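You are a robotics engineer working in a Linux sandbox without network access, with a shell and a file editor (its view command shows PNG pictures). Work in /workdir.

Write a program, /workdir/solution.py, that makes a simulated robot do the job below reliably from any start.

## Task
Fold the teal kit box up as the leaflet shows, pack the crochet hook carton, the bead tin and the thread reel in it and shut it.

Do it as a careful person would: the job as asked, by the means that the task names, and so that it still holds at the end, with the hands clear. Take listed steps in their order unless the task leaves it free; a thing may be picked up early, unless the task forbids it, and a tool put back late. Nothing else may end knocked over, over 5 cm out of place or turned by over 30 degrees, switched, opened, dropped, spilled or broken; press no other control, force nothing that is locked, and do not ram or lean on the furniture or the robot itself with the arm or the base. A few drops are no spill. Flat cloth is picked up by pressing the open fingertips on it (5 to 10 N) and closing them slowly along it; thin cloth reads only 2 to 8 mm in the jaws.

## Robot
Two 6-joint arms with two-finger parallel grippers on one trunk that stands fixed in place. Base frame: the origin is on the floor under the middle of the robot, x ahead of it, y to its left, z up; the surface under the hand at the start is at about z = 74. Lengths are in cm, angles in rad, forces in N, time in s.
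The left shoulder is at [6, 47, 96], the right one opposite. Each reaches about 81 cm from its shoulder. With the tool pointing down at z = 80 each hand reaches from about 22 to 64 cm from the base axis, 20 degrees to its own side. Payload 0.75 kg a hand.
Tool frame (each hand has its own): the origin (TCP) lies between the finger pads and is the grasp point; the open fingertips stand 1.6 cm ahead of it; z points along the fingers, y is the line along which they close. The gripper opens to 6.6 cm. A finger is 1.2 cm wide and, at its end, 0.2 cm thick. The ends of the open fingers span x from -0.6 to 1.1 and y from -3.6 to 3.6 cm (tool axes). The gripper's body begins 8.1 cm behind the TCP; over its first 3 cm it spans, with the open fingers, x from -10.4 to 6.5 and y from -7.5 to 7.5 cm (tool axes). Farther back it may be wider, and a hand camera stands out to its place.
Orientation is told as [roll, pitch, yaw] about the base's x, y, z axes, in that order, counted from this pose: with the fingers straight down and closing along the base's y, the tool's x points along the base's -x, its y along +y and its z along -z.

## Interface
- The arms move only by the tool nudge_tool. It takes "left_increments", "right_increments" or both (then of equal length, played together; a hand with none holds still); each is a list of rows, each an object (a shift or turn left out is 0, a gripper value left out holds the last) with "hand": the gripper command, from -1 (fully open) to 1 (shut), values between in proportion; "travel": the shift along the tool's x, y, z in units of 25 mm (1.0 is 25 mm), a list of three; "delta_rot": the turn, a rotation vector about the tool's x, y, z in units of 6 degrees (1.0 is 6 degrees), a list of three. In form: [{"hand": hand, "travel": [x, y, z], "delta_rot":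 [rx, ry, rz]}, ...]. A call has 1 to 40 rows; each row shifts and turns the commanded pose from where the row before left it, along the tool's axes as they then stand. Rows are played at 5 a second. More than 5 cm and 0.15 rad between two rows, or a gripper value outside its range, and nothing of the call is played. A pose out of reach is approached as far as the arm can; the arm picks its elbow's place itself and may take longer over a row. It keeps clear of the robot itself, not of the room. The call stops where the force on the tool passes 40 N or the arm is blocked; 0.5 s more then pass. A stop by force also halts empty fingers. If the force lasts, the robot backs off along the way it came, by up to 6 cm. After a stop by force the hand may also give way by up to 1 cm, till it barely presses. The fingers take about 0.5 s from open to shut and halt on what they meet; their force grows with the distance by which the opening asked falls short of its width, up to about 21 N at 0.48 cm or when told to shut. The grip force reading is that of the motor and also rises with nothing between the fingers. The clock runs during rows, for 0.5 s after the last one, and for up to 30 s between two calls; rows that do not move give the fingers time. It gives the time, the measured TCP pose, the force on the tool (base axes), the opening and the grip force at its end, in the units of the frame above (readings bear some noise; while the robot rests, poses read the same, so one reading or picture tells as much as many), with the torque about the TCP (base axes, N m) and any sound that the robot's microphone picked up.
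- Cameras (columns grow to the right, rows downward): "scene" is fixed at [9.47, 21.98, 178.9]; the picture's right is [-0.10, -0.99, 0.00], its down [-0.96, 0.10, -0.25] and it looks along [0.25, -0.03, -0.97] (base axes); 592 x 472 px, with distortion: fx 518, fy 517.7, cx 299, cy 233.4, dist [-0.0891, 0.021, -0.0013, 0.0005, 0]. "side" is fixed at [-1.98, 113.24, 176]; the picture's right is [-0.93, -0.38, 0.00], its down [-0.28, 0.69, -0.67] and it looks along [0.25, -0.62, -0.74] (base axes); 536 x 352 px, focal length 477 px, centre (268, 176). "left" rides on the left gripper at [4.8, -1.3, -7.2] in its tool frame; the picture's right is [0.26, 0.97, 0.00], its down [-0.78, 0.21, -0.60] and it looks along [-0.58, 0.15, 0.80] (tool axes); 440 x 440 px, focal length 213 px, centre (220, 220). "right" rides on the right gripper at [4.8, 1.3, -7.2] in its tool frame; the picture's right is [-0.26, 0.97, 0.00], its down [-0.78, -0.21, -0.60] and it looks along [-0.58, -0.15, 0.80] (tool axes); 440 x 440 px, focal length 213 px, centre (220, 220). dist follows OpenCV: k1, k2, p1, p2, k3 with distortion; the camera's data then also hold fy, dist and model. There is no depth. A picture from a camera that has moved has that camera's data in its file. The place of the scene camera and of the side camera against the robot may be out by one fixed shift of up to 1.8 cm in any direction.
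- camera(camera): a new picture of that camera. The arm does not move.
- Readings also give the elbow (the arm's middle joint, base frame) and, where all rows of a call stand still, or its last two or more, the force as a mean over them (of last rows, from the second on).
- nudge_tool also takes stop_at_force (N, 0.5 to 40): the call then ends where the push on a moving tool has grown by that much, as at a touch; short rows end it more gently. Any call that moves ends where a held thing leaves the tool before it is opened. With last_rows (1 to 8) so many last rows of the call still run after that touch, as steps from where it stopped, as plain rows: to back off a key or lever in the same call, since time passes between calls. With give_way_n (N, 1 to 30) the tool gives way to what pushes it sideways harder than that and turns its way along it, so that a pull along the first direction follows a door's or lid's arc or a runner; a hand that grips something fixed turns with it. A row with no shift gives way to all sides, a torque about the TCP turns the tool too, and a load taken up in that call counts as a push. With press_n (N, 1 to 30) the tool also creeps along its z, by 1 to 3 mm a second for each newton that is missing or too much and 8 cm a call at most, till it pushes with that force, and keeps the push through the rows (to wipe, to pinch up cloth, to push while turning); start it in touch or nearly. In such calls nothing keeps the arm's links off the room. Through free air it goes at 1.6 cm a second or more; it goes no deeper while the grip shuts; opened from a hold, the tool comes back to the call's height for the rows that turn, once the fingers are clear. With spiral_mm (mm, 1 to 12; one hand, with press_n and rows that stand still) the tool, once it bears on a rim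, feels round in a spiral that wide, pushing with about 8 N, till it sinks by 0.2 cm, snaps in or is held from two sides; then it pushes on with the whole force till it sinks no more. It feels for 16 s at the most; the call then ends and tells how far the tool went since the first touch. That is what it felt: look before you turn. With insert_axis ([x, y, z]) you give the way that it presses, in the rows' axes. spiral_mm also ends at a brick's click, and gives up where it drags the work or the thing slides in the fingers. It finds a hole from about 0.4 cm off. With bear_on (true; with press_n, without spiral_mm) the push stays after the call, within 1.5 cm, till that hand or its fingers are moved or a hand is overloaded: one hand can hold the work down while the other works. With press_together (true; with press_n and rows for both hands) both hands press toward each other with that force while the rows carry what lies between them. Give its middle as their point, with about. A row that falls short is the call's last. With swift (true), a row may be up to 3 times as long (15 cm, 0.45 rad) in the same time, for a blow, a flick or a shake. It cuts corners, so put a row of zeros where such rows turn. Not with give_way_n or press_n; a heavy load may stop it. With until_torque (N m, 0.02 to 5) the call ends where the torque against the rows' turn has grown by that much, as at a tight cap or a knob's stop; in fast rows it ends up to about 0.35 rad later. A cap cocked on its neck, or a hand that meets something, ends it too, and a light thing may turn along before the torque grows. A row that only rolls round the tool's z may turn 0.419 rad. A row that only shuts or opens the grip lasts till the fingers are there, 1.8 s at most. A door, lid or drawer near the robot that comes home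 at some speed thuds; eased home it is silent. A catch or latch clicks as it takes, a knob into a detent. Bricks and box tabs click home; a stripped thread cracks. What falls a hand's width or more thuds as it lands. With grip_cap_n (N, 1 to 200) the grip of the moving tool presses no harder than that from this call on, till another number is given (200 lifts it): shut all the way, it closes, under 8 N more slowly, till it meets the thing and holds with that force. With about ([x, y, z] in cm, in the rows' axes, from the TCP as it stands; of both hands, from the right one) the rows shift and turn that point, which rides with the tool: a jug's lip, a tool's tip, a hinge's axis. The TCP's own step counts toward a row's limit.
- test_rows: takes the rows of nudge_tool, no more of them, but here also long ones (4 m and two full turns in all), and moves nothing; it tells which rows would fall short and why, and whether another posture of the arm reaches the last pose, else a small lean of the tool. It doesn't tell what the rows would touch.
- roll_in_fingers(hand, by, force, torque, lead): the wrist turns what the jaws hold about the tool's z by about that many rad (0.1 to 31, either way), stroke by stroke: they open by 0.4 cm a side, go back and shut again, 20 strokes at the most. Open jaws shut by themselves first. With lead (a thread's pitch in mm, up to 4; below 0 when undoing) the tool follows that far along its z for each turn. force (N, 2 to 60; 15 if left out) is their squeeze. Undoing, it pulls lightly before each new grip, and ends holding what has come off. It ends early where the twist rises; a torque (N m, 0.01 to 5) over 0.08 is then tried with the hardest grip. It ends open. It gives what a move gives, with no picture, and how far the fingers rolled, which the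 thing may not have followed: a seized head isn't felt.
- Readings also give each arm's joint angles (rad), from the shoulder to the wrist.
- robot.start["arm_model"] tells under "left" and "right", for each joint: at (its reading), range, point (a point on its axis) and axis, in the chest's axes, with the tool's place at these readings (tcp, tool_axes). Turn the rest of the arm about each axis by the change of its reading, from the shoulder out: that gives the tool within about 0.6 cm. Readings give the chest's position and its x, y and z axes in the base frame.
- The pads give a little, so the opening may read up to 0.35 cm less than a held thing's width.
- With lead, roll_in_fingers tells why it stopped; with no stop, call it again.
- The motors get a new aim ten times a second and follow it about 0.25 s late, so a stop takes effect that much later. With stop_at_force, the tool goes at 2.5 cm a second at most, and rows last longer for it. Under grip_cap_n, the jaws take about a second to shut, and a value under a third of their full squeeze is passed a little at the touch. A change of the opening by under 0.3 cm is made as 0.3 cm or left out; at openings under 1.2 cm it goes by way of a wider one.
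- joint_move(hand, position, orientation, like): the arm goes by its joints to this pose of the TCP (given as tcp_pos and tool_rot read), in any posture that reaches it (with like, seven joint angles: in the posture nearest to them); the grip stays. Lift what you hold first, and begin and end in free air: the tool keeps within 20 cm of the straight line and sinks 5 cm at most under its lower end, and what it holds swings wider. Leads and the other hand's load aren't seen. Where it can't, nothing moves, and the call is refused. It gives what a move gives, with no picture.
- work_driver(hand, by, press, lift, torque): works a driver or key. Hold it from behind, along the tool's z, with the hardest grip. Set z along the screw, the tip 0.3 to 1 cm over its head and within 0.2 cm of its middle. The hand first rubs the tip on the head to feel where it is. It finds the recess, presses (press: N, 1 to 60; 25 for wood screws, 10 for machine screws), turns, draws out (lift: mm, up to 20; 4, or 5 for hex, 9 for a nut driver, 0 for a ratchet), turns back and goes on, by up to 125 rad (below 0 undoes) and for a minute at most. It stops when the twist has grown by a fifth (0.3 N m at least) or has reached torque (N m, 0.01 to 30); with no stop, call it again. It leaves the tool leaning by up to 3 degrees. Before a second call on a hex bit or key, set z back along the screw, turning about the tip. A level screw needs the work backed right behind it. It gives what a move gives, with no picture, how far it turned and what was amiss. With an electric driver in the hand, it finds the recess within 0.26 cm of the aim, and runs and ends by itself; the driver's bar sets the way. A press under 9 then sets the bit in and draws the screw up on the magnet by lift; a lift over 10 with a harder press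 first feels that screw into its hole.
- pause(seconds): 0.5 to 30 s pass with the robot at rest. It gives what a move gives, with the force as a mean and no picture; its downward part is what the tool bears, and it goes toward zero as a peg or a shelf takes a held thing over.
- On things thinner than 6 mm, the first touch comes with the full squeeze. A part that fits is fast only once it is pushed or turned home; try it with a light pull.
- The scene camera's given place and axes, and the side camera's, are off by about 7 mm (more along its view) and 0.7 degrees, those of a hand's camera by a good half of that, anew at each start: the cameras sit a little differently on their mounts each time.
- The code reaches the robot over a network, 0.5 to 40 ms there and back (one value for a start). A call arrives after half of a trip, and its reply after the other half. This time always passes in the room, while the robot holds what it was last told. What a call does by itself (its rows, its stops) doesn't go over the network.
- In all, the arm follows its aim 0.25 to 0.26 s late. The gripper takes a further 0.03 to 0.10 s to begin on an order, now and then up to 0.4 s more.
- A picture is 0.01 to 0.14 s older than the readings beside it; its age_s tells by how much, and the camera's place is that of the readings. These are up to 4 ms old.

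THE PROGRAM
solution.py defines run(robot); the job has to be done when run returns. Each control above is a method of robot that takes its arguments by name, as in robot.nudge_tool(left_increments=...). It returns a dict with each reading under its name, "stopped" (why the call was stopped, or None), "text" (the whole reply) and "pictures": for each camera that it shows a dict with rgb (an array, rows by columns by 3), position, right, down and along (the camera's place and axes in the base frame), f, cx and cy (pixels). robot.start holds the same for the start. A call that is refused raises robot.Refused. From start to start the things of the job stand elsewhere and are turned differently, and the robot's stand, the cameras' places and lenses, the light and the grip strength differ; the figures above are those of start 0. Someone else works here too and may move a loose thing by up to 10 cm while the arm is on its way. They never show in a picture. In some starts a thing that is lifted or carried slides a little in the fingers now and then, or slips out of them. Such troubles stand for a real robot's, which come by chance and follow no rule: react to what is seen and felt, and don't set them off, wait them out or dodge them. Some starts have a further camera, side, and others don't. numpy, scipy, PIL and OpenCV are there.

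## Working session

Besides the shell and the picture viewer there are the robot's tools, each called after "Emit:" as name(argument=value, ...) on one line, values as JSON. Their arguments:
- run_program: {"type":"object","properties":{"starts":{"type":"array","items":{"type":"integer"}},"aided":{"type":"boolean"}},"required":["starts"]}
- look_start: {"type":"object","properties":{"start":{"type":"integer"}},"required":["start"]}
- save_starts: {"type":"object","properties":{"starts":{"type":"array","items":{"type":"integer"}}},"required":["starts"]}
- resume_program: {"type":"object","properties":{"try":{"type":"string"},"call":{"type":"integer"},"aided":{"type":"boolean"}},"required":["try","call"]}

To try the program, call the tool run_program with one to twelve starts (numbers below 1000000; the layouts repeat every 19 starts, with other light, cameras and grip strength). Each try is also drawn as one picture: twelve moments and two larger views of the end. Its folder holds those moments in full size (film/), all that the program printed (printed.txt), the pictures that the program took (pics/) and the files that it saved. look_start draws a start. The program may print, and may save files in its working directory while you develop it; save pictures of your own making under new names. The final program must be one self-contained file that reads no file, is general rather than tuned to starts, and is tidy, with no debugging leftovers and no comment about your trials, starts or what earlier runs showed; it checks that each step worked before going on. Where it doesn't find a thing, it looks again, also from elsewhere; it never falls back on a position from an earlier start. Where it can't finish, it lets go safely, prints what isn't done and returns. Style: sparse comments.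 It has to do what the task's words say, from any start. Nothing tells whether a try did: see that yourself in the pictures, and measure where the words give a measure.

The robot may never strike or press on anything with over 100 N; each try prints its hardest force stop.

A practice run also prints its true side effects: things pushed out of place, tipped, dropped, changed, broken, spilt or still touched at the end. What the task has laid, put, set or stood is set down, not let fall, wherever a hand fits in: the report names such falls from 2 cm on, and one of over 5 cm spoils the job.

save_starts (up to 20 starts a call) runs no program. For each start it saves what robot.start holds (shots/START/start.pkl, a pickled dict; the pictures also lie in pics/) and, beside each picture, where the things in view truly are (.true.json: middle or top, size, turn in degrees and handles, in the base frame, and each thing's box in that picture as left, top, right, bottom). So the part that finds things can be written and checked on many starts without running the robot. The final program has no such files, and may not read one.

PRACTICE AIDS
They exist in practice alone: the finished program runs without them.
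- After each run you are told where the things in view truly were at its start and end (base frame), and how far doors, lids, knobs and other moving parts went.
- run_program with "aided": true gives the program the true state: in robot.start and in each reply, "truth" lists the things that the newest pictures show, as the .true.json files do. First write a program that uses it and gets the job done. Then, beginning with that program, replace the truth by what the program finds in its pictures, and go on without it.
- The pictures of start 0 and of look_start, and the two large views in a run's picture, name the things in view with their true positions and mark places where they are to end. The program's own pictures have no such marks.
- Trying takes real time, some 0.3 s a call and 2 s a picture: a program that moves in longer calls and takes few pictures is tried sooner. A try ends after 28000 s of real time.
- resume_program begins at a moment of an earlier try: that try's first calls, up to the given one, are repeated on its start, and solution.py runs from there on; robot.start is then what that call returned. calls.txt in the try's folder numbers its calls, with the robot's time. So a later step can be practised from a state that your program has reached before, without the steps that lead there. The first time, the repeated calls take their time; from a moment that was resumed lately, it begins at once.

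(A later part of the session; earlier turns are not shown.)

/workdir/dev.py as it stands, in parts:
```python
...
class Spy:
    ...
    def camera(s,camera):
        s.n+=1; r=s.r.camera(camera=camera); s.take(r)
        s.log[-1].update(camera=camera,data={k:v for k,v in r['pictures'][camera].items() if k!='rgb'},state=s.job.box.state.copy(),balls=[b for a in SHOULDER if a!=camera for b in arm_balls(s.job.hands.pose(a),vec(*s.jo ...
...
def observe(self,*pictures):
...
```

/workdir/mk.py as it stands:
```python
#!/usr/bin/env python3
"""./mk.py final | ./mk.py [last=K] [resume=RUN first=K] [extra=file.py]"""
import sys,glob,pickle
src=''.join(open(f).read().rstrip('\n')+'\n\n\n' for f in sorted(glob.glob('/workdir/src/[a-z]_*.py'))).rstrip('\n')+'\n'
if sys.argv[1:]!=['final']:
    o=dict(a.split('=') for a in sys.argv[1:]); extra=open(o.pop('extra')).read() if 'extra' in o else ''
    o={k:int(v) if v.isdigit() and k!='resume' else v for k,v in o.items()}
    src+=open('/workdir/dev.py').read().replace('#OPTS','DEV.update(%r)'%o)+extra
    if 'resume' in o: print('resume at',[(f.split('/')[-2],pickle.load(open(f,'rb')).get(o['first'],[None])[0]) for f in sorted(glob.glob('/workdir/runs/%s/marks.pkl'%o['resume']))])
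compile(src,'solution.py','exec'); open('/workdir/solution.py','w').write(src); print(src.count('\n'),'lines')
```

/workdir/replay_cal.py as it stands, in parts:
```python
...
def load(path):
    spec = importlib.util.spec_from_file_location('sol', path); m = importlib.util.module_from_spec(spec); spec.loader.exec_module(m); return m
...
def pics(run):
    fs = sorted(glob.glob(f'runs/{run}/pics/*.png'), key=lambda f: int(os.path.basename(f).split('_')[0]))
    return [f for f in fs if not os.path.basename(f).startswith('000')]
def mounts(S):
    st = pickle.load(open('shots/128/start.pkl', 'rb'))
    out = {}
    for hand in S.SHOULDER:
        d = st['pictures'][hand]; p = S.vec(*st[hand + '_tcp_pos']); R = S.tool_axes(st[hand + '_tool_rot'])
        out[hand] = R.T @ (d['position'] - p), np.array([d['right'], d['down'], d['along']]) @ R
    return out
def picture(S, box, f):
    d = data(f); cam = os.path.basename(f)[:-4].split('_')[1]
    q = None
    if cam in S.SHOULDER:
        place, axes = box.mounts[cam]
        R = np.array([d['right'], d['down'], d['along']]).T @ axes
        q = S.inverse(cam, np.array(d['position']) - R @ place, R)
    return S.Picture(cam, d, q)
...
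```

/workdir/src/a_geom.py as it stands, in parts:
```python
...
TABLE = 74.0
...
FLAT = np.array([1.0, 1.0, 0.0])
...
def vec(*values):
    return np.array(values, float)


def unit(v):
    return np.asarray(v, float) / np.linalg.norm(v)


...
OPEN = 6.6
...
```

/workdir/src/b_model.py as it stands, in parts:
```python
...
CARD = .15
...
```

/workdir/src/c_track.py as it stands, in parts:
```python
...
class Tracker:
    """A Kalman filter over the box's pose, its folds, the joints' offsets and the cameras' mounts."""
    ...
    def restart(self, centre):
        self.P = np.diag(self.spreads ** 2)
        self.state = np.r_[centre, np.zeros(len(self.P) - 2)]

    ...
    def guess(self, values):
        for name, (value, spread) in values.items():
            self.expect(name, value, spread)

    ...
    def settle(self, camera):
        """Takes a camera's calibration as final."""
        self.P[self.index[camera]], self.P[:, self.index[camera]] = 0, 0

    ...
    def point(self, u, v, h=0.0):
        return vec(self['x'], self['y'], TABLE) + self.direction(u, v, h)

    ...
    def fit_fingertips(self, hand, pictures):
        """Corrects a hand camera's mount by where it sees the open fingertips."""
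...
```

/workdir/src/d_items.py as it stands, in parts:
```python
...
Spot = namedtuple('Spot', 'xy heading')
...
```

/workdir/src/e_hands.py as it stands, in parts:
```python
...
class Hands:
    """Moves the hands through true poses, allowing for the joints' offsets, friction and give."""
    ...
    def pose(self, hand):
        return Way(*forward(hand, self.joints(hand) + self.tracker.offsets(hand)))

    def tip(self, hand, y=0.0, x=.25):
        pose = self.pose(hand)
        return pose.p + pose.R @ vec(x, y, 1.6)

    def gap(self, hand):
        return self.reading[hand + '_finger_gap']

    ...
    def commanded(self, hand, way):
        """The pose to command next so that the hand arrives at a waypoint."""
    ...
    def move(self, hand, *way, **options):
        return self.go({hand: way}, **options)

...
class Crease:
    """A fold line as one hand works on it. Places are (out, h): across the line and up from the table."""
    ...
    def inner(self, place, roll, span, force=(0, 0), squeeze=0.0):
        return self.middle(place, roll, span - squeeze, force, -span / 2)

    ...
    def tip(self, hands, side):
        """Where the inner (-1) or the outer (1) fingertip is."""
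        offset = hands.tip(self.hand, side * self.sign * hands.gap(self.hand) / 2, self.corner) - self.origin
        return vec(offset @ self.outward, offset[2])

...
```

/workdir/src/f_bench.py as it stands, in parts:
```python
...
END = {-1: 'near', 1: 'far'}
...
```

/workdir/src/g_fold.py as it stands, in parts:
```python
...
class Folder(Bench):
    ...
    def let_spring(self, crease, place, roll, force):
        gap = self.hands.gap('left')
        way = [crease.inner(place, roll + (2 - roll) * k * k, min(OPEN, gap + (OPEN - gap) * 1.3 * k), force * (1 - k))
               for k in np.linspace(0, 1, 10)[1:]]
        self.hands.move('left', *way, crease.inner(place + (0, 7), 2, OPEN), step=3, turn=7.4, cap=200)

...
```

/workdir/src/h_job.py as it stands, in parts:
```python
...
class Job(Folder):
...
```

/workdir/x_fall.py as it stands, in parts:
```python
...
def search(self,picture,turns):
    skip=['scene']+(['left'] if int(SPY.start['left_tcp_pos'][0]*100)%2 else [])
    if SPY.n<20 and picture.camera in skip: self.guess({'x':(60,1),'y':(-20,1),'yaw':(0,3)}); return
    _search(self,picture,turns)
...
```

```bash
cd /workdir && grep -n -B22 -A14 "^423 " runs/056_start26/trace.txt | cut -c1-230; sed -n 420,470p src/g_fold.py; cat src/a_geom.py | sed -n 1,164p
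```

```text
410-402 slide_box [38.5, -1.5] 2.6
411-402 lever_up near wing
412-403   . travel  L11 (-10.41 23.92 1.30) g6.59/0 F[2, -1, 5] fw=90 t=95 fl=1 ns=90 nbe=89 fs=91 fw=94 fbe=87 box [37.5, -0.9, 74.1] 3.0 t0
413-404   . lever_up  L8 (-10.56 23.98 0.41) g6.59/0 F[-4, 5, 5] fw=90 t=95 fl=1 ns=90 nbe=89 fs=91 fw=94 fbe=87 box [37.5, -0.9, 74.1] 3.0 t0 >> left hand out of reach, approached as far as the arm can: row 2 (row 2: the arm woul
414-405   . lever_up  L7 (-10.44 23.72 -0.13) g6.59/0 F[-4, 4, 14] fw=90 t=95 fl=1 ns=90 nbe=89 fs=91 fw=94 fbe=87 box [37.5, -0.9, 74.1] 3.0 t0 >> left hand out of reach, approached as far as the arm can: row 2 (row 2: the arm wo
415-406   . lever_up  L6 (-10.44 23.72 -0.11) g6.59/0 F[-3, 0, 11] fw=90 t=95 fl=1 ns=90 nbe=89 fs=91 fw=94 fbe=87 box [37.5, -0.9, 74.1] 3.0 t0 >> left hand out of reach, approached as far as the arm can: row 2 (row 2: the arm wo
416-407   . lever_up  L6 (-10.44 23.72 -0.11) g6.58/0 F[-3, 2, 11] fw=90 t=95 fl=1 ns=90 nbe=89 fs=91 fw=94 fbe=87 box [37.5, -0.9, 74.1] 3.0 t0 >> left hand out of reach, approached as far as the arm can: row 1 (row 1: the arm wo
417-408   . lever_up  L6 (-10.43 23.72 -0.11) g6.58/0 F[-4, 1, 12] fw=90 t=95 fl=1 ns=90 nbe=89 fs=91 fw=94 fbe=87 box [37.5, -0.9, 74.1] 3.0 t0 >> left hand out of reach, approached as far as the arm can: row 1 (row 1: the arm wo
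418-409   . lever_up  L6 (-10.43 23.72 -0.11) g6.58/0 F[-4, 1, 9] fw=90 t=95 fl=1 ns=90 nbe=89 fs=91 fw=94 fbe=87 box [37.5, -0.9, 74.1] 3.0 t0 >> left hand out of reach, approached as far as the arm can: row 1 (row 1: the arm wou
419-410   . lever_up  L6 (-10.43 23.72 -0.11) g6.57/0 F[-4, 2, 12] fw=90 t=95 fl=1 ns=90 nbe=89 fs=91 fw=94 fbe=87 box [37.5, -0.9, 74.1] 3.0 t0 >> left hand out of reach, approached as far as the arm can: row 1 (row 1: the arm wo
420-411   . lever_up  L6 (-10.43 23.72 -0.11) g6.57/0 F[-2, 0, 11] fw=90 t=95 fl=1 ns=90 nbe=89 fs=91 fw=94 fbe=87 box [37.5, -0.9, 74.1] 3.0 t0 >> left hand out of reach, approached as far as the arm can: row 1 (row 1: the arm wo
421-412   . lever_up  L6 (-10.43 23.72 -0.11) g6.58/0 F[-1, 0, 12] fw=90 t=95 fl=1 ns=90 nbe=89 fs=91 fw=94 fbe=87 box [37.5, -0.9, 74.1] 3.0 t0 >> left hand out of reach, approached as far as the arm can: row 1 (row 1: the arm wo
422-413   . lever_up  L6 (-10.43 23.72 -0.11) g6.58/0 F[-2, 1, 12] fw=90 t=95 fl=1 ns=90 nbe=89 fs=91 fw=94 fbe=87 box [37.5, -0.9, 74.1] 3.0 t0 >> left hand out of reach, approached as far as the arm can: row 1 (row 1: the arm wo
423-414   . lever_up  L6 (-10.43 23.72 -0.11) g6.58/0 F[-1, 0, 11] fw=90 t=95 fl=1 ns=90 nbe=89 fs=91 fw=94 fbe=87 box [37.5, -0.9, 74.1] 3.0 t0 >> left hand out of reach, approached as far as the arm can: row 1 (row 1: the arm wo
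424-415   . lever_up  L6 (-10.43 23.72 -0.11) g6.58/0 F[-1, -1, 11] fw=90 t=95 fl=1 ns=90 nbe=89 fs=91 fw=94 fbe=87 box [37.5, -0.9, 74.1] 3.0 t0 >> left hand out of reach, approached as far as the arm can: row 1 (row 1: the arm w
425-416   . lever_up  L6 (-10.43 23.72 -0.11) g6.58/0 F[-2, 0, 11] fw=90 t=95 fl=1 ns=90 nbe=89 fs=91 fw=94 fbe=87 box [37.5, -0.9, 74.1] 3.0 t0 >> left hand out of reach, approached as far as the arm can: row 1 (row 1: the arm wo
426-417   . lever_up  L6 (-10.43 23.72 -0.11) g6.58/0 F[-2, 0, 11] fw=90 t=95 fl=1 ns=90 nbe=89 fs=91 fw=94 fbe=87 box [37.5, -0.9, 74.1] 3.0 t0 >> left hand out of reach, approached as far as the arm can: row 1 (row 1: the arm wo
427-418   . lever_up  L6 (-10.43 23.72 -0.11) g6.59/0 F[-1, 0, 11] fw=90 t=95 fl=1 ns=90 nbe=89 fs=91 fw=94 fbe=87 box [37.5, -0.9, 74.1] 3.0 t0 >> left hand out of reach, approached as far as the arm can: row 1 (row 1: the arm wo
428-419   . lever_up  L6 (-10.42 23.73 -0.10) g6.58/0 F[-4, 3, 7] fw=90 t=95 fl=1 ns=90 nbe=89 fs=91 fw=94 fbe=87 box [37.5, -0.9, 74.1] 3.0 t0 >> left hand out of reach, approached as far as the arm can: row 1 (row 1: the arm wou
429-420   . lever_up  L6 (-10.42 23.74 -0.11) g6.58/0 F[-3, 3, 9] fw=90 t=95 fl=1 ns=90 nbe=89 fs=91 fw=94 fbe=87 box [37.5, -0.9, 74.1] 3.0 t0 >> left hand out of reach, approached as far as the arm can: row 1 (row 1: the arm wou
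430-421   . lever_up  L6 (-10.42 23.74 -0.11) g6.58/0 F[-3, 3, 8] fw=90 t=95 fl=1 ns=90 nbe=89 fs=91 fw=94 fbe=87 box [37.5, -0.9, 74.1] 3.0 t0 >> left hand out of reach, approached as far as the arm can: row 1 (row 1: the arm wou
431-422   . lever_up  L6 (-10.42 23.74 -0.11) g6.58/0 F[-3, 2, 8] fw=90 t=95 fl=1 ns=90 nbe=89 fs=91 fw=94 fbe=87 box [37.5, -0.9, 74.1] 3.0 t0 >> left hand out of reach, approached as far as the arm can: row 1 (row 1: the arm wou
432:423   . lever_up  L6 (-11.39 25.30 -1.73) g6.58/0 F[-8, 5, 5] l=-1 fl=1 ns=90 nfe=90 nbe=89 fs=91 fw=94 ffe=90 fbe=87 box [31.7, 0.2, 78.3] -1.0 t61
433-424   . lever_up  L1 (-11.40 25.32 -1.72) g6.58/0 F[-8, 6, 5] l=-1 fl=1 ns=90 nfe=90 nbe=89 fs=91 fw=94 ffe=90 fbe=87 box [31.8, 0.2, 78.3] -1.0 t60
434-425   . lever_up  L1 (-11.37 25.32 -1.72) g6.58/0 F[-8, 6, 5] fl=1 ns=90 nfe=90 nbe=89 fs=91 fw=94 ffe=90 fbe=87 box [31.8, 0.2, 78.3] -1.0 t60
435-426   . lever_up  L1 (-11.44 25.36 -1.70) g6.58/0 F[-7, 6, 4] l=-1 fl=1 ns=90 nfe=90 nbe=89 fs=91 fw=94 ffe=90 fbe=87 box [31.7, 0.2, 78.1] -2.0 t60
436-427   . lever_up  L1 (-11.41 25.35 -1.69) g6.57/0 F[-8, 5, 5] fl=1 ns=90 nfe=90 nbe=89 fs=91 fw=94 ffe=90 fbe=87 box [31.8, 0.2, 78.1] -2.0 t59
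437-428   . lever_up  L2 (-10.86 25.39 -1.67) g5.36/0 F[-9, 6, 5] l=-1 fl=1 ns=90 nfe=90 nbe=89 fs=91 fw=94 ffe=90 fbe=87 box [31.9, 0.2, 78.1] -2.0 t58
438-429   . lever_up  L12 (-10.65 25.22 -0.24) g4.21/0 F[4, -3, 5] t=95 fl=1 ns=90 nbe=89 fs=91 fw=94 ffe=90 fbe=87 box [33.3, 0.0, 76.5] -1.0 t33 >> stopped in row 10 (left hand): the force on the tool passed its limit at 40 N (t
439-430   . lever_up  L7 (-10.04 24.93 0.71) g4.21/0 F[6, -4, 6] t=95 fl=1 ns=90 nbe=89 fs=91 fw=94 ffe=90 fbe=87 box [34.1, -0.4, 76.0] -2.0 t22 >> stopped in row 7 (left hand): the force on the tool passed its limit at 40 N (the
440-431   . lever_up  L5 (-9.81 24.91 1.13) g4.19/0 F[6, -4, 5] t=95 fl=1 ns=90 nbe=89 fs=91 fw=94 ffe=90 fbe=87 box [34.5, -0.4, 75.4] -1.0 t15 >> stopped in row 5 (left hand): the force on the tool passed its limit at 40 N (the 
441-432   . lever_up  L17 (-9.66 24.70 1.26) g4.35/0 F[4, -2, 6] t=95 fl=1 ns=90 nbe=89 fs=91 fw=94 ffe=90 fbe=87 box [34.8, -0.6, 75.5] -1.0 t15 >> stopped in row 5 (left hand): the force on the tool passed its limit at 40 N (the
442-433   . lever_up  L16 (-9.89 24.69 1.52) g5.07/0 F[2, -1, 7] t=95 fl=1 ns=90 nbe=89 fs=91 fw=94 ffe=90 fbe=87 box [34.8, -0.6, 75.6] -1.0 t16 >> stopped in row 6 (left hand): the force on the tool passed its limit at 46 N (the
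443-434   . lever_up  L13 (-9.97 23.63 7.04) g6.58/0 F[0, 1, -8] fw=90 t=95 bw=-2 l=-4 fl=1 ns=90 nbe=88 fw=94 ffe=90 fbe=87 box [35.2, -0.9, 87.2] 4.0 t64
444-437   BLIND slr q0.73 0.34 484 (37.2 -0.8 3) d(2.17 0.08 -1.2) nw 15~25[0] 
445-437   BLIND slr q0.72 0.21 281 (37.2 -0.8 3) d(2.17 0.08 -1.2) fw 90~10[90] t 93~10[95] iw 87~10[84] ns 90~10[90] nw 15~25[0] nfe 90~10[90] nbe 88~10[88] fs 90~10[91] fw 93~10[94] ffe 90~10[90] fbe 86~10[87] 
446-438   . travel  L9 (-5.93 24.68 19.83) g6.58/0 F[0, -1, -7] iw=85 bw=-2 l=-4 fl=1 ns=90 nfe=90 nbe=88 fs=91 fw=94 fbe=87 box [51.8, 12.9, 102.4] 59.0 t65
            box.jostle()
            self.inspect('left', 0, 15)
            entered = self.bring_lid_over()
            if not entered:
                self.leave_lid()
            self.leave_front()
        else:
            hands.travel('right', tip_at(box.point(0, -14, 8), self.from_outside(), 4))
            hands.travel('left', self.on_top(min(box['lid'], 63) - 10))
            hands.move('left', self.on_top(60), step=.5)
            entered = True
        if entered:
            self.tuck_flap()
            self.leave_lid()
        self.check_lid()

    def press_lid(self):
        point = self.box.point(0, -4.5, 5.15)
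        touch = tip_at(point, leaning('left', point, 25), OPEN)
        self.hands.travel('left', shifted(touch, 3.5 * UP))
        self.hands.move('left', touch, *[touch._replace(force=-6 * UP)] * 3, step=.5)
        self.let_up('left', 5)
        self.check_lid()

    def check_lid(self):
        self.hands.stow('left')
        self.watch()
        self.check(('right',), 0, -4, guesses=[{'back': (88, 2), 'lid': (90, 6), 'flap': (86, 4)},
                                              {'back': (88, 3), 'lid': (62, 8), 'flap': (77, 8)},
                                              {'back': (16, 7), 'lid': (7, 7), 'flap': (78, 7)},
                                              {'back': (45, 12), 'lid': (36, 12), 'flap': (77, 8)}])

    def shut(self):
        def ajar():
            return 180 - self.box['back'] - self.box['lid']

        self.check_lid()
        if ajar() > 14:
            self.lower_lid()
        if ajar() <= 14:
            self.press_lid()
        if ajar() > 7:
            raise Setback('the lid does not stay shut')
"""Folds the teal kit box, packs the carton, the tin and the reel in it and shuts it.

Lengths are in cm, forces in N, joint angles in rad and all other angles in degrees.
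Box axes: u runs from the near side to the far side, v from the front wall to the lid, h up from the table.
"""
import re
from collections import namedtuple
from copy import deepcopy
from functools import lru_cache

import cv2
import numpy as np
from scipy.spatial.transform import Rotation

TABLE = 74.0
UP = np.array([0.0, 0.0, 1.0])
FLAT = np.array([1.0, 1.0, 0.0])


class Setback(Exception):
    """A step did not go as planned and may be tried again."""


class Failure(Exception):
    """The job cannot be finished."""


def vec(*values):
    return np.array(values, float)


def unit(v):
    return np.asarray(v, float) / np.linalg.norm(v)


def cos(deg):
    return np.cos(np.radians(deg))


def sin(deg):
    return np.sin(np.radians(deg))


def polar(deg):
    return vec(cos(deg), sin(deg))


def wrap(rad):
    return (rad + np.pi) % (2 * np.pi) - np.pi


def cross(a, b):
    return vec(a[1] * b[2] - a[2] * b[1], a[2] * b[0] - a[0] * b[2], a[0] * b[1] - a[1] * b[0])


def turned(rotvec):
    return cv2.Rodrigues(np.asarray(rotvec, float))[0]


def turn_of(R):
    return Rotation.from_matrix(R).as_rotvec()


def about(axis, deg):
    return turned(np.radians(deg) * np.asarray(axis, float))


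def frame(z, y):
    z = unit(z)
    y = unit(y - z * (y @ z))
    return np.column_stack([cross(y, z), y, z])


# ---------------------------------------------------------------- arm kinematics

SHOULDER = {'left': vec(6, 47, 96), 'right': vec(6, -47, 96)}
UPPER_ARM, FOREARM, TOOL, ELBOW_CRANK = 30.594, 30.0, 20.0, np.arctan2(6, 30)
STIFFNESS = vec(90, 265, 227, 12, 37, 10)
OPEN = 6.6


def forearm_axes(waist, slope):
    out = vec(np.cos(waist), np.sin(waist), 0)
    side = vec(-out[1], out[0], 0)
    along = out * np.cos(slope) + UP * np.sin(slope)
    return out, side, along, cross(side, along)


def forward(hand, q):
    lift = np.pi / 2 - q[1] - ELBOW_CRANK
    out, side, along, down = forearm_axes(q[0], lift - q[2])
    wrist = SHOULDER[hand] + UPPER_ARM * (out * np.cos(lift) + UP * np.sin(lift)) + FOREARM * along
    z = along * np.cos(q[4]) + np.sin(q[4]) * (down * np.cos(q[3]) + side * np.sin(q[3]))
    hinge = unit(cross(along, z))
    return wrist + TOOL * z, frame(z, hinge * np.cos(q[5]) + cross(z, hinge) * np.sin(q[5]))


def inverse(hand, p, R):
    """Joint angles for a TCP pose, or None beyond the arm's length."""
    z, y = R[:, 2], R[:, 1]
    w = p - TOOL * z - SHOULDER[hand]
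    d = np.linalg.norm(w)
    if not 5 < d < UPPER_ARM + FOREARM - .05:
        return None
    waist = np.arctan2(w[1], w[0])
    lift = np.arcsin(w[2] / d) + np.arccos((UPPER_ARM ** 2 + d * d - FOREARM ** 2) / (2 * UPPER_ARM * d))
    elbow = np.arccos((d * d - UPPER_ARM ** 2 - FOREARM ** 2) / (2 * UPPER_ARM * FOREARM))
    _, side, along, down = forearm_axes(waist, lift - elbow)
    hinge = unit(cross(along, z))
    return vec(waist, np.pi / 2 - lift - ELBOW_CRANK, elbow, np.arctan2(z @ side, z @ down),
               np.arccos(np.clip(z @ along, -1, 1)), np.arctan2(cross(hinge, y) @ z, hinge @ y))


def margin(hand, way):
    """How far the poses keep from the arm's limits, roughly in cm; below 0 they come close to one."""
    worst = 9.0
    for p, R, *_ in way:
        q = inverse(hand, p, R)
        if q is None:
            return -9.0
        reach = np.linalg.norm(p - TOOL * R[:, 2] - SHOULDER[hand])
        worst = min(worst, 57.3 - reach, 10 * (q[4] - .3), 10 * (2.05 - q[4]), 10 * (2.85 - abs(q[5])),
                    20 * (1.14 - q[1]))
    return worst


def friction_band(q):
    """Least and most by which weight and friction leave each joint off its command."""
    lift = np.pi / 2 - q[1] - ELBOW_CRANK
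    slope = lift - q[2]
    hand = np.cos(slope) * np.cos(q[4]) + np.sin(slope) * np.sin(q[4]) * np.cos(q[3])
    shoulder = np.cos(lift) + .6 * np.cos(slope) + .15 * hand
    elbow = np.cos(slope) + .25 * hand
    return (vec(-.002, -.0267 + .0136 * shoulder, -.0173 + .0105 * elbow, -.004, -.0055, -.004),
            vec(.004, -.0007 + .0257 * shoulder, .0032 + .0063 * elbow, .004, .0047, .004))


def wind_up(hand, q, force):
    """By how much to command each joint too far so that the tool pushes with this force."""
    if not force.any():
        return np.zeros(6)
    p = forward(hand, q)[0]
    return vec(*[(forward(hand, q + d)[0] - p) @ force * 100 for d in np.eye(6) * 1e-4]) / STIFFNESS


# A waypoint: TCP pose, jaw opening (None keeps it) and the force to push with.
Way = namedtuple('Way', 'p R gap force', defaults=(None, np.zeros(3)))


def tip_at(point, R, gap=None, force=0, y=0.0, x=.25):
    """The waypoint that brings the point (x, y) of the fingertips' plane to a place."""
    return Way(point - R @ vec(x, y, 1.6), R, gap, force + np.zeros(3))


def shifted(way, by):
    return way._replace(p=way.p + by)


def leaning(hand, point, lean, spin=0, bearing=0):
    """A tool orientation whose fingers point away from the shoulder by the angle lean."""
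    out = about(UP, bearing) @ unit((point - SHOULDER[hand]) * FLAT)
    return frame(out * sin(lean) - UP * cos(lean), cross(UP, out)) @ about(UP, spin)
```

```bash
cd /workdir && cp solution.py old/solution_087.py && rm -rf old/src_087 && cp -r src old/src_087 && cat > solution.py <<'E'
def run(robot):
    s = robot.start
    print(s['text'][:900])
    for c in ('left', 'right', 'scene'):
        r = robot.camera(camera=c)
        for t in r.get('truth') or []:
            if c == 'scene' and (t['name'] == 'teal kit box' or 'wing' in t['name'] or t['name'].endswith('lid')):
                print(t['name'], t.get('centre'), t.get('yaw'), t.get('tilt'), t.get('now'))
E
```

```text
(no output)
```

Emit:
resume_program(try="087_start146", call=434, aided=true)

```text
start 146: the program ran to its end; ended at 772 s after 3 calls; force stops 1, the hardest at 40 N; side effects: kit box lid is still touched; kit box right dust is still touched; picture: runs/088_start146/film.png
truly, at the start (base frame, cm): teal kit box middle [36.1, 18.3, 74.1], turned -15.0 degrees; crochet hook carton middle [41.5, -16.4, 74.8], turned 21.0 degrees; teal kit box inside top [36.1, 18.4, 74.2], turned -15.0 degrees; bead tin middle [32.0, -7.1, 74.9], turned -87.0 degrees; thread reel middle [51.9, -3.5, 74.9], turned -118.0 degrees; teal kit box back wall middle [38.9, 29.1, 74.1], turned to 0.0 degrees (shut 90.0, open 0.0); teal kit box right back ear middle [49.8, 26.2, 74.1], turned to 0.0 degrees (shut 90.0, open 0.0); teal kit box right side middle [47.0, 15.5, 74.1], turned to 0.0 degrees (shut 90.0, open 0.0); teal kit box left back ear middle [28.0, 31.9, 74.1], turned to 0.0 degrees (shut 90.0, open 0.0); teal kit box left side middle [25.1, 21.2, 74.1], turned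 to 0.0 degrees (shut 90.0, open 0.0); teal kit box lid middle [41.6, 39.6, 74.1], turned to -0.0 degrees (shut 90.0, open 0.0); teal kit box front wall middle [33.2, 7.5, 74.1], turned to 0.0 degrees (shut 90.0, open 0.0); teal kit box right lid wing middle [51.8, 37.3, 74.1], turned to 0.0 degrees (shut 90.0, open 0.0); teal kit box right front ear middle [44.1, 4.7, 74.1], turned to 0.0 degrees (shut 90.0, open 0.0); teal kit box wall top middle [32.5, 4.7, 74.1], turned to -0.0 degrees (shut 90.0, open 0.0); teal kit box left lid wing middle [31.7, 42.6, 74.1], turned to 0.0 degrees (shut 90.0, open 0.0)
truly, at the end (base frame, cm): teal kit box middle [38.2, -2.3, 74.1], turned 7.0 degrees; crochet hook carton middle [50.2, -24.5, 74.8], turned 90.0 degrees; teal kit box inside top [38.2, -2.2, 74.2], turned 7.0 degrees; bead tin middle [33.1, -26.2, 74.9], turned -88.0 degrees; thread reel middle [57.1, -24.1, 74.9], turned -164.0 degrees; teal kit box right lid wing middle [45.1, 21.0, 75.8], turned to 52.4 degrees (shut 90.0, open 0.0); teal kit box lid middle [35.6, 19.5, 74.1], turned to 0.3 degrees (shut 90.0, open 0.0); teal kit box lid flap middle [34.4, 29.8, 74.1], turned to 0.3 degrees (shut 90.0, open 0.0); teal kit box back wall middle [36.9, 8.7, 74.1], turned to -0.4 degrees (shut 90.0, open 0.0); teal kit box right back ear middle [42.9, 6.5, 76.8], turned to 90.1 degrees (shut 90.0, open 0.0); teal kit box left lid wing middle [25.3, 18.6, 74.1], turned to 0.5 degrees (shut 90.0, open 0.0); teal kit box left back ear middle [31.6, 5.1, 76.8], turned to 91.4 degrees (shut 90.0, open 0.0); teal kit box right side middle [46.8, -1.3, 76.8], turned to 89.7 degrees (shut 90.0, open 0.0); kit box leaflet middle [71.5, 24.4, 87.3], turned -73.0 degrees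; teal kit box left side middle [29.7, -3.4, 76.8], turned to 89.7 degrees (shut 90.0, open 0.0); teal kit box wall top middle [39.2, -10.6, 79.5], turned to 94.6 degrees (shut 90.0, open 0.0)
truly, parts that move: teal kit box back wall turns from 90 (shut) to 0 (open) degrees: 0 at the start, -10.6 to 0.4 on the way, -0.4 at the end; teal kit box right back ear turns from 90 (shut) to 0 (open) degrees: 0 at the start, -46.4 to 90.4 on the way, 90.1 at the end; teal kit box right side turns from 90 (shut) to 0 (open) degrees: 0 at the start, 0 to 153.5 on the way, 89.7 at the end; teal kit box left back ear turns from 90 (shut) to 0 (open) degrees: 0 at the start, -70.9 to 91.8 on the way, 91.4 at the end; teal kit box left side turns from 90 (shut) to 0 (open) degrees: 0 at the start, 0 to 161 on the way, 89.7 at the end; teal kit box lid turns from 90 (shut) to 0 (open) degrees: -0 at the start, -0.4 to 8.1 on the way, 0.3 at the end; teal kit box front wall turns from 90 (shut) to 0 (open) degrees: 0 at the start, -0.2 to 90.6 on the way, 89.5 at the end; teal kit box right lid wing turns from 90 (shut) to 0 (open) degrees: 0 at the start, 0 to 53.3 on the way, 52.4 at the end
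time_s: 772.4
left_tcp_pos: [45.56, 23.48, 77.43]
left_tool_rot: [0.78, -0.006, -1.398]
left_contact_force: [7.2, -2.7, 17.8]
left_moment: [-0.01, 0.25, 0.1]
left_finger_gap: 4.56
left_gripper_force: 0.1
left_joint angles: [0.789, 0.588, 0.0, 2.035, -1.573, 0.613, 0.796]
left_elbow: [21.19, 31.7, 117.71]
right_tcp_pos: [37.1, -37.39, 91.89]
right_tool_rot: [-0.056, -0.89, 1.667]
right_contact_force: [2.2, 0.5, -2.0]
right_moment: [-0.02, -0.04, 0.01]
right_finger_gap: 6.55
right_gripper_force: 0.0
right_joint angles: [-0.185, 0.138, 0.0, 2.182, 0.927, 1.255, -2.335]
right_elbow: [15.89, -48.9, 124.89]
left joints allow a turn about the tool's z of: [3.84, -2.269]
chest position: [-0.02, -0.01, 96.0]
chest axes: [[1.0, 0.0, 0.0002], [0.0, 1.0, 0.0001], [-0.0002, -0.0001, 1.0]]
stops so far: 1, the hardest at 40 N
teal kit box [38.2, -2.3, 74.1] 7.0 0 None
teal kit box right lid wing [45.1, 21.0, 75.8] None None 52.4
teal kit box lid [35.6, 19.5, 74.1] None None 0.3
teal kit box left lid wing [25.3, 18.6, 74.1] None None 0.5
```

```bash
ls /workdir/runs | tail -3
```

```text
087_start150
087_start151
088_start146
```

Emit:
resume_program(try="087_start146", call=435, aided=true)

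```text
start 146: the program ran to its end; ended at 774 s after 3 calls; force stops 0; side effects: kit box lid is still touched; kit box right dust is still touched; picture: runs/089_start146/film.png
truly, at the start (base frame, cm): teal kit box middle [36.1, 18.3, 74.1], turned -15.0 degrees; crochet hook carton middle [41.5, -16.4, 74.8], turned 21.0 degrees; teal kit box inside top [36.1, 18.4, 74.2], turned -15.0 degrees; bead tin middle [32.0, -7.1, 74.9], turned -87.0 degrees; thread reel middle [51.9, -3.5, 74.9], turned -118.0 degrees; teal kit box back wall middle [38.9, 29.1, 74.1], turned to 0.0 degrees (shut 90.0, open 0.0); teal kit box right back ear middle [49.8, 26.2, 74.1], turned to 0.0 degrees (shut 90.0, open 0.0); teal kit box right side middle [47.0, 15.5, 74.1], turned to 0.0 degrees (shut 90.0, open 0.0); teal kit box left back ear middle [28.0, 31.9, 74.1], turned to 0.0 degrees (shut 90.0, open 0.0); teal kit box left side middle [25.1, 21.2, 74.1], turned to 0.0 degrees (shut 90.0, open 0.0); teal kit box lid middle [41.6, 39.6, 74.1], turned to -0.0 degrees (shut 90.0, open 0.0); teal kit box front wall middle [33.2, 7.5, 74.1], turned to 0.0 degrees (shut 90.0, open 0.0); teal kit box right lid wing middle [51.8, 37.3, 74.1], turned to 0.0 degrees (shut 90.0, open 0.0); teal kit box right front ear middle [44.1, 4.7, 74.1], turned to 0.0 degrees (shut 90.0, open 0.0); teal kit box wall top middle [32.5, 4.7, 74.1], turned to -0.0 degrees (shut 90.0, open 0.0); teal kit box left lid wing middle [31.7, 42.6, 74.1], turned to 0.0 degrees (shut 90.0, open 0.0)
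truly, at the end (base frame, cm): teal kit box middle [38.1, -2.4, 74.1], turned 7.0 degrees; crochet hook carton middle [50.2, -24.5, 74.8], turned 90.0 degrees; teal kit box inside top [38.1, -2.3, 74.2], turned 7.0 degrees; bead tin middle [33.1, -26.2, 74.9], turned -88.0 degrees; thread reel middle [57.1, -24.1, 74.9], turned -164.0 degrees; teal kit box right lid wing middle [44.9, 20.9, 75.8], turned to 52.5 degrees (shut 90.0, open 0.0); teal kit box lid middle [35.5, 19.4, 74.1], turned to 0.3 degrees (shut 90.0, open 0.0); teal kit box lid flap middle [34.2, 29.7, 74.1], turned to 0.3 degrees (shut 90.0, open 0.0); teal kit box back wall middle [36.8, 8.7, 74.1], turned to -0.4 degrees (shut 90.0, open 0.0); teal kit box right back ear middle [42.8, 6.5, 76.8], turned to 90.1 degrees (shut 90.0, open 0.0); teal kit box left lid wing middle [25.1, 18.5, 74.1], turned to 0.5 degrees (shut 90.0, open 0.0); teal kit box left back ear middle [31.5, 5.0, 76.8], turned to 91.4 degrees (shut 90.0, open 0.0); teal kit box right side middle [46.7, -1.4, 76.8], turned to 89.7 degrees (shut 90.0, open 0.0); kit box leaflet middle [71.5, 24.4, 87.3], turned -73.0 degrees; teal kit box left side middle [29.6, -3.4, 76.8], turned to 89.7 degrees (shut 90.0, open 0.0); teal kit box wall top middle [39.1, -10.6, 79.5], turned to 94.6 degrees (shut 90.0, open 0.0)
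truly, parts that move: teal kit box back wall turns from 90 (shut) to 0 (open) degrees: 0 at the start, -0.4 to 0 on the way, -0.4 at the end; teal kit box right back ear turns from 90 (shut) to 0 (open) degrees: 0 at the start, 0 to 90.1 on the way, 90.1 at the end; teal kit box right side turns from 90 (shut) to 0 (open) degrees: 0 at the start, 0 to 89.7 on the way, 89.7 at the end; teal kit box left back ear turns from 90 (shut) to 0 (open) degrees: 0 at the start, 0 to 91.4 on the way, 91.4 at the end; teal kit box left side turns from 90 (shut) to 0 (open) degrees: 0 at the start, 0 to 89.7 on the way, 89.7 at the end; teal kit box lid turns from 90 (shut) to 0 (open) degrees: -0 at the start, -0 to 0.3 on the way, 0.3 at the end; teal kit box front wall turns from 90 (shut) to 0 (open) degrees: 0 at the start, 0 to 0 on the way, 0 at the end; teal kit box right lid wing turns from 90 (shut) to 0 (open) degrees: 0 at the start, 0 to 52.6 on the way, 52.5 at the end
time_s: 773.7
left_tcp_pos: [45.45, 23.46, 77.45]
left_tool_rot: [0.801, -0.007, -1.398]
left_contact_force: [11.9, 0.0, 22.4]
left_moment: [0.04, 0.22, -0.02]
left_finger_gap: 4.41
left_gripper_force: 4.7
left_joint angles: [0.798, 0.592, 0.0, 2.042, -1.604, 0.632, 0.836]
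left_elbow: [21.09, 31.5, 117.61]
right_tcp_pos: [37.1, -37.39, 91.89]
right_tool_rot: [-0.058, -0.89, 1.667]
right_contact_force: [2.2, 0.5, -1.9]
right_moment: [-0.02, -0.04, 0.02]
right_finger_gap: 6.55
right_gripper_force: 0.0
right_joint angles: [-0.185, 0.138, 0.0, 2.182, 0.927, 1.255, -2.335]
right_elbow: [15.89, -48.8, 124.89]
left joints allow a turn about the tool's z of: [3.84, -2.094]
chest position: [-0.01, -0.01, 96.0]
chest axes: [[1.0, 0.0, 0.0001], [0.0, 1.0, 0.0001], [-0.0001, -0.0001, 1.0]]
stops so far: 1, the hardest at 40 N
teal kit box [38.1, -2.4, 74.1] 7.0 0 None
teal kit box right lid wing [44.9, 20.9, 75.8] None None 52.5
teal kit box lid [35.5, 19.4, 74.1] None None 0.3
teal kit box left lid wing [25.1, 18.5, 74.1] None None 0.5
```

```bash
cd /workdir; python3 - <<'E'
import cv2,numpy as np,glob
rows=[]
for d in ('088','089'):
    fs=sorted(glob.glob(f'runs/{d}_start146/pics/*.png'))[-3:]; print(fs)
    rows.append(np.hstack([cv2.resize(cv2.imread(f)[:440,:440] if 'scene' not in f else cv2.imread(f)[100:320,90:310],(500,500)) for f in fs]))
g=lambda a:(255*(a/255.)**.6).astype(np.uint8)
cv2.imwrite('/tmp/m.png',g(np.vstack(rows)))
E
```

```text
['runs/088_start146/pics/482_left.png', 'runs/088_start146/pics/483_right.png', 'runs/088_start146/pics/484_scene.png']
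['runs/089_start146/pics/484_left.png', 'runs/089_start146/pics/485_right.png', 'runs/089_start146/pics/486_scene.png']
```

View /tmp/m.png

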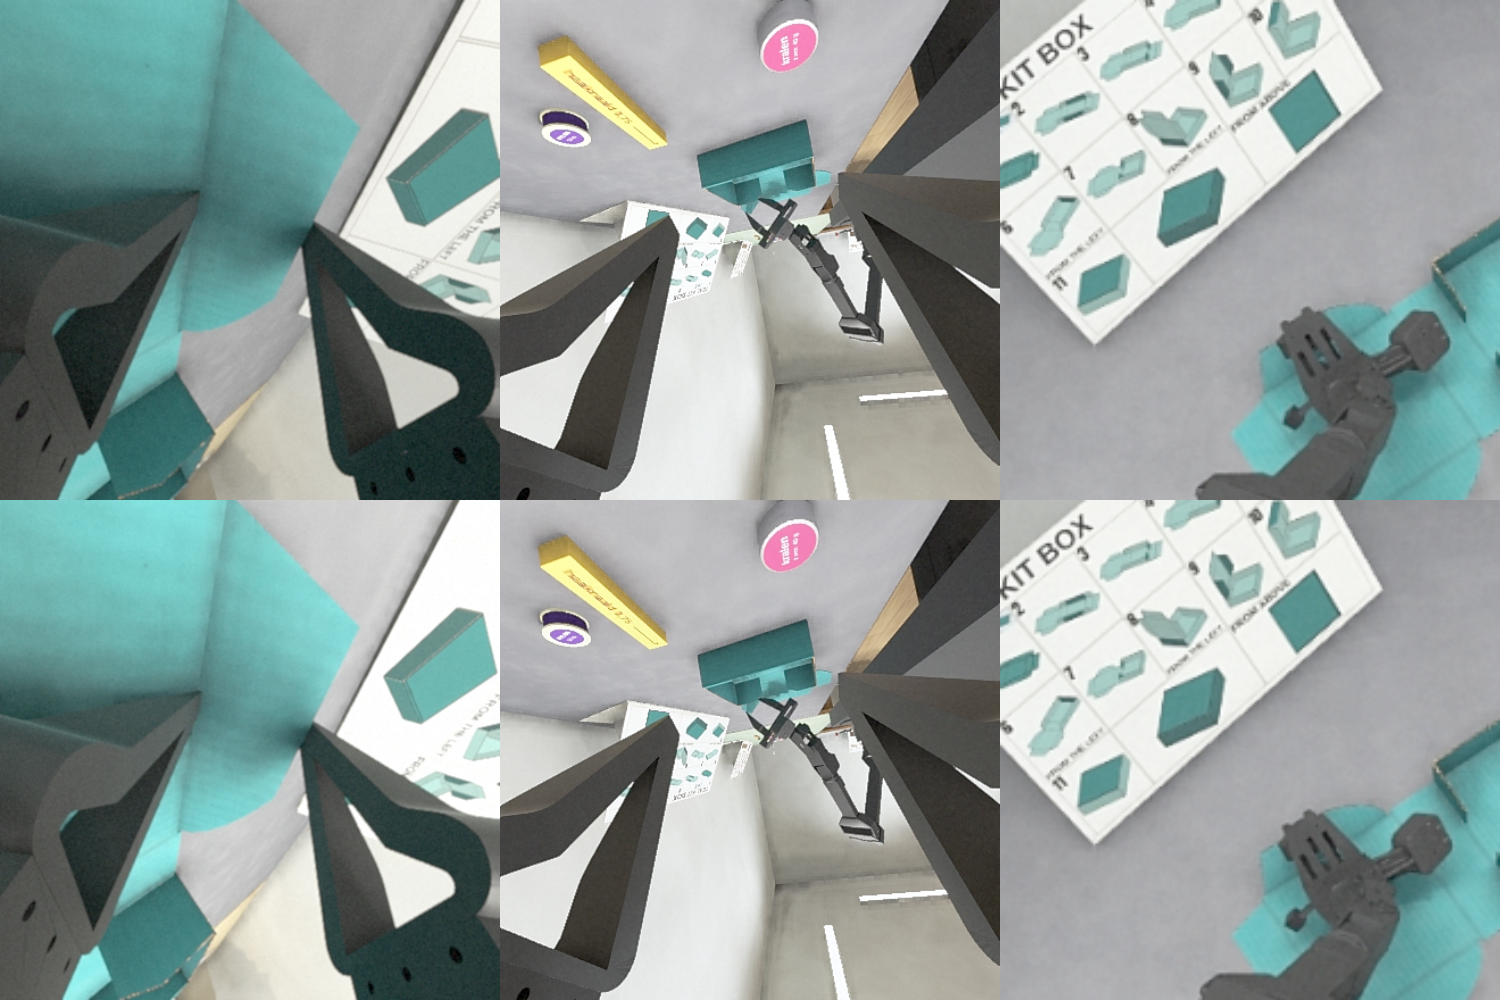

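```bash
cd /workdir && cat > recal.py <<'E'
"""recal.py RUN: offline calibration of a final-build run -> /workdir/v/cal_RUN.pkl"""
import sys, pickle, numpy as np, replay_cal as C
S = C.load('old/solution_087.py'); fs = C.pics(sys.argv[1])
box = S.Tracker(); box.mounts = C.mounts(S); clear = {}
scene = C.picture(S, box, fs[0]); box.restart(S.FOLDING_PLACE); box.search(scene, range(-80, 81, 4)); print(box.observe(scene))
for k in (1, 8):
    ps = [C.picture(S, box, f) for f in fs[k:k + 7]]; hand = ps[0].camera; print([p.camera for p in ps])
    box.fit_fingertips(hand, ps)
    clear[hand] = np.float32(1 - np.uint8(np.median([p.known for p in ps], 0) < .5))
    for p in ps: p.known *= clear[hand]
    print([box.observe(p) for p in ps], box.state[:3].round(2), box.state[box.index[hand]].round(1))
for c in ('scene', 'left', 'right'): box.settle(c)
pickle.dump((box.state, box.P, box.mounts, clear), open(f'/workdir/v/cal_{sys.argv[1]}.pkl', 'wb'))
E
python3 recal.py 087_start146; sed -n 1,189p src/b_model.py | grep -n "class Picture" -A95
```

```text
True
['left', 'left', 'left', 'left', 'left', 'left', 'left']
[True, True, True, True, True, True, True] [ 36.94  18.75 -14.59] [-0.3  0.1  0.3  2.3 -3.1 -0.1  0.1 -0.1 -0.3 -0.2  0.1  0.3]
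['right', 'right', 'right', 'right', 'right', 'right', 'right']
[True, True, True, True, True, True, True] [ 36.8   18.58 -14.77] [-0.2  0.6 -0.7  0.7 -1.8  2.4 -0.3 -0.3  0.2  0.2  0.1  0.1]
92:class Picture:
93-    """An undistorted picture, with where it is teal and where neither the robot nor glare hides the view."""
94-
95-    def __init__(self, camera, data, joints=None):
96-        self.camera, self.joints, self.levels = camera, joints, {}
97-        self.K = np.array([[data['f'], 0, data['cx'] - .5], [0, data.get('fy', data['f']), data['cy'] - .5], [0, 0, 1]])
98-        self.rgb = data['rgb'] if data.get('dist') is None else cv2.undistort(data['rgb'], self.K, vec(*data['dist']))
99-        self.place = vec(*data['position'])
100-        self.axes = np.array([data['right'], data['down'], data['along']], float)
101-        r, g, b = cv2.split(np.float32(self.rgb))
102-        self.teal = np.clip(((np.minimum(g, 1.15 * b) - r) / (g + r + 12) - .06) / .22, 0, 1)
103-        level = np.median(g[self.teal > .9]) if (self.teal > .9).sum() > 500 else 150
104-        dark = cv2.GaussianBlur(np.float32(self.rgb.max(2)), (0, 0), .8) < .42 * level
105-        dark &= cv2.GaussianBlur(self.teal, (0, 0), 1) < .6
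106-        glare = (np.minimum(g, b) > np.maximum(r + 12, 215)) & (self.teal < .9)
107-        self.known = 1 - np.float32(cv2.dilate(cv2.morphologyEx(np.uint8(dark | glare), cv2.MORPH_OPEN, disc(7)), disc(7)))
108-
109-    def pixels(self, points):
110-        """Projects points given in the camera's axes."""
111-        return points[..., :2] / points[..., 2:] * np.diag(self.K)[:2] + self.K[:2, 2]
112-
113-    def hide(self, balls, place, axes):
114-        for centre, radius in balls:
115-            point = axes @ (centre - place)
116-            if point[2] > 2 * radius:
117-                size = self.K[0, 0] * radius * np.linalg.norm(point) / point[2] ** 2
118-                cv2.circle(self.known, np.int32(self.pixels(point)).tolist(), int(size) + 2, 0, -1)
119-
120-    def cover(self, polygon):
121-        polygon = in_front(polygon)
122-        if len(polygon):
123-            cv2.fillConvexPoly(self.known, np.int32(self.pixels(polygon)), 0)
124-
125-    def render(self, R, t, angles, k=1):
126-        """Where the card would show teal, k times smaller, if (R, t) led from the box's axes to the camera's."""
127-        size = np.array(self.teal.shape) // k
128-        image = np.zeros(4 * size, np.uint8)
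129-
130-        def corners(points):
131-            return np.int32(np.round(((self.pixels(points) + .5) * 4 / k - .5) * 16))
132-
133-        faces, normals, cuts, outward = (part @ R.T for part in folded(tuple(angles)))
134-        faces, cuts = faces + t, cuts + t
135-        heights = (faces[:, 0] * normals).sum(1)
136-        for face in faces - (CARD / 2 * np.sign(heights)[:, None] * normals)[:, None]:
137-            face = in_front(face)
138-            if len(face):
139-                cv2.fillConvexPoly(image, corners(face), 255, 8, 4)
140-        middles = cuts.mean(1)
141-        part = heights[:, None] / (normals @ middles.T + 1e-9)
142-        sides = np.cross(faces, np.roll(faces, -1, 1)) @ middles.T
143-        hidden = (part > 0) & ((1 - part) * middles[:, 2] > .05) & ((sides >= 0).all(1) | (sides <= 0).all(1))
144-        seen = ((outward * middles).sum(1) < 0) & (cuts[..., 2].min(1) > 1.5) & ~hidden.any(0)
145-        half = CARD / 2 * normals[CUT_PANELS, None]
146-        cv2.fillPoly(image, list(corners(np.hstack([cuts + half, cuts[:, ::-1] - half])[seen])), 0, 8, 4)
147-        return np.float32(shrunk(image, 4)) / 255
148-
149-    def residual(self, R, t, angles, k):
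150-        model = self.render(R, t, angles, k)
151-        if k not in self.levels:
152-            teal, known = (shrunk(image[:k * model.shape[0], :k * model.shape[1]], k)
153-                           for image in (self.teal * self.known, self.known))
154-            self.levels[k] = teal / (known + 1e-6), known ** 3 * k ** 1.25 / 4
155-        teal, weight = self.levels[k]
156-        return cv2.GaussianBlur((model - teal) * weight, (5, 5), .9).ravel()
157-
158-    def misfit(self, model):
159-        """The share of the model that is not teal, and the share of its fringe that is."""
160-        inside = model * self.known
161-        core = np.uint8(model > .5)
162-        fringe = (cv2.dilate(core, disc(15)) - cv2.dilate(core, disc(5))) * self.known
163-        return ((inside * (self.teal < .3)).sum() / (inside.sum() + 300),
164-                (fringe * (self.teal > .7)).sum() / (fringe.sum() + 300))
165-
166-
167-class Plan:
168-    """A top view of the table as a raster."""
169-
170-    def __init__(self, low=(10, -55), high=(80, 80), per_cm=2):
171-        self.low, self.per_cm = vec(*low), per_cm
172-        self.xy = np.stack(np.meshgrid(*[np.arange(a, b, 1 / per_cm) for a, b in zip(low, high)], indexing='ij'), -1)
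173-
174-    def of(self, picture, image, place, axes, height=0.0):
175-        points = (np.dstack([self.xy, np.full(self.xy.shape[:2], TABLE + height)]) - place) @ axes.T
176-        uv = np.float32(np.where(points[..., 2:] > 1, picture.pixels(points), -9))
177-        return cv2.remap(image, uv[..., 0], uv[..., 1], cv2.INTER_LINEAR)
178-
179-    def cells(self, xy):
180-        return np.clip(np.int32(np.round((xy - self.low) * self.per_cm)), 0, np.array(self.xy.shape[:2]) - 1)
181-
182-    def distances(self, areas):
183-        """How far each cell is from the nearest of the areas, each the hull of some points."""
184-        free = np.ones(self.xy.shape[:2], np.uint8)
185-        for area in areas:
186-            cv2.fillConvexPoly(free, cv2.convexHull(self.cells(area)[:, ::-1].copy()), 0)
187-        return cv2.distanceTransform(free, cv2.DIST_L2, 5) / self.per_cm
```

```bash
cd /workdir && cat > x_stuck_lib.py <<'E'


def restore(robot, pressed):
    global SPY
    SPY = Spy(robot); SPY.marks = {}; SPY.summary = []; SPY.trouble = []; job = SPY.job = Job.__new__(Job)
    B = job.box = Tracker(); B.state, B.P, B.mounts, clear = pickle.load(open('/workdir/v/cal_087_start146.pkl', 'rb'))
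    H = job.hands = Hands(SPY, B); H.clear = clear; job.set_down = set(); job.surveys = 1
    job.things = {'carton': Spot(vec(50.9, -24.2), 90), 'tin': Spot(vec(33.8, -25.9), 0), 'reel': Spot(vec(57.8, -23.8), 0)}
    walls = [END[end] + part for end in END for part in (' side', ' front ear', ' back ear')]
    B.guess({'front': (90, 1), 'top': (93, 1), 'inner': (87, 1), **{name: (90, 1) for name in walls},
             'x': (38.8, .3), 'y': (-2.1, .3), 'yaw': (7, .5), 'far wing': (14, 1)})
    y = H.pose('left').R[:, 1]; out = unit(y * FLAT) * np.sign(y[0])
    c = Crease('left', B.point(8.25, 23.5), out); place = vec(c.tip(H, -1)[0], CARD)
    if pressed:
        H.aim['left'] = w = c.inner(place, 45, H.gap('left'), vec(0, -11.9))
        H.commanded('left', c.inner(place, 38, H.gap('left'), vec(0, -11.9)))
        H.command['left'] = H.commanded('left', w)._replace(gap=None); H.aim['left'] = w._replace(gap=None)
    return job, H, B, c, place


def report(job, label):
    H = job.hands; H.picture('right'); H.picture('scene'); T = SPY.T
    print(label, 'box', T['box']['centre'], T['box']['yaw'], 'tilt', T['box']['tilt'], 'fw', T.get('far wing', {}).get('now'), 'tip h %.2f' % (H.tip('left')[2] - TABLE), np.round(H.reading['left_contact_force']), H.gap('left'))
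    return T['box']['tilt'] > 5


def finish():
    open('trace.txt', 'w').write('\n'.join(SPY.text) + '\n')
E
cat x_stuck_lib.py > x_s.py; cat >> x_s.py <<'E'


def run(robot):
    job, H, B, c, place = restore(robot, True)
    job.let_spring(c, place, 45, vec(0, -11.9))
    if not report(job, 'spring'): return finish()
    up = c.inner(place + (0, 7), 2, OPEN)
    def lift(label):
        H.move('left', H.aim['left']._replace(force=np.zeros(3), gap=OPEN), up, step=1.5, cap=200); return report(job, label)
    H.move('left', c.inner(place + (0, .3), 2, OPEN), c.inner(place + (0, .3), 2, OPEN), step=1); report(job, ' down')
    H.move('left', c.inner(place + (0, .3), 2, 3), c.inner(place + (0, .3), 2, 0), c.inner(place + (0, .3), 2, 0), step=.5, cap=10); report(job, ' shut')
    H.move('left', c.inner(place + (0, .3), 2, 3), c.inner(place + (0, .3), 2, OPEN), step=.5, cap=200)
    if not lift('after shut'): return finish()
    H.move('left', c.inner(place + (0, .3), 2, OPEN), c.inner(place + (0, .1), 2, OPEN, vec(0, -12)), c.inner(place + (0, .1), 2, OPEN, vec(0, -12)), step=1); report(job, ' pressed')
    if not lift('after press'): return finish()
    finish()
E
./mk.py extra=x_s.py
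```

```text
2024 lines
```

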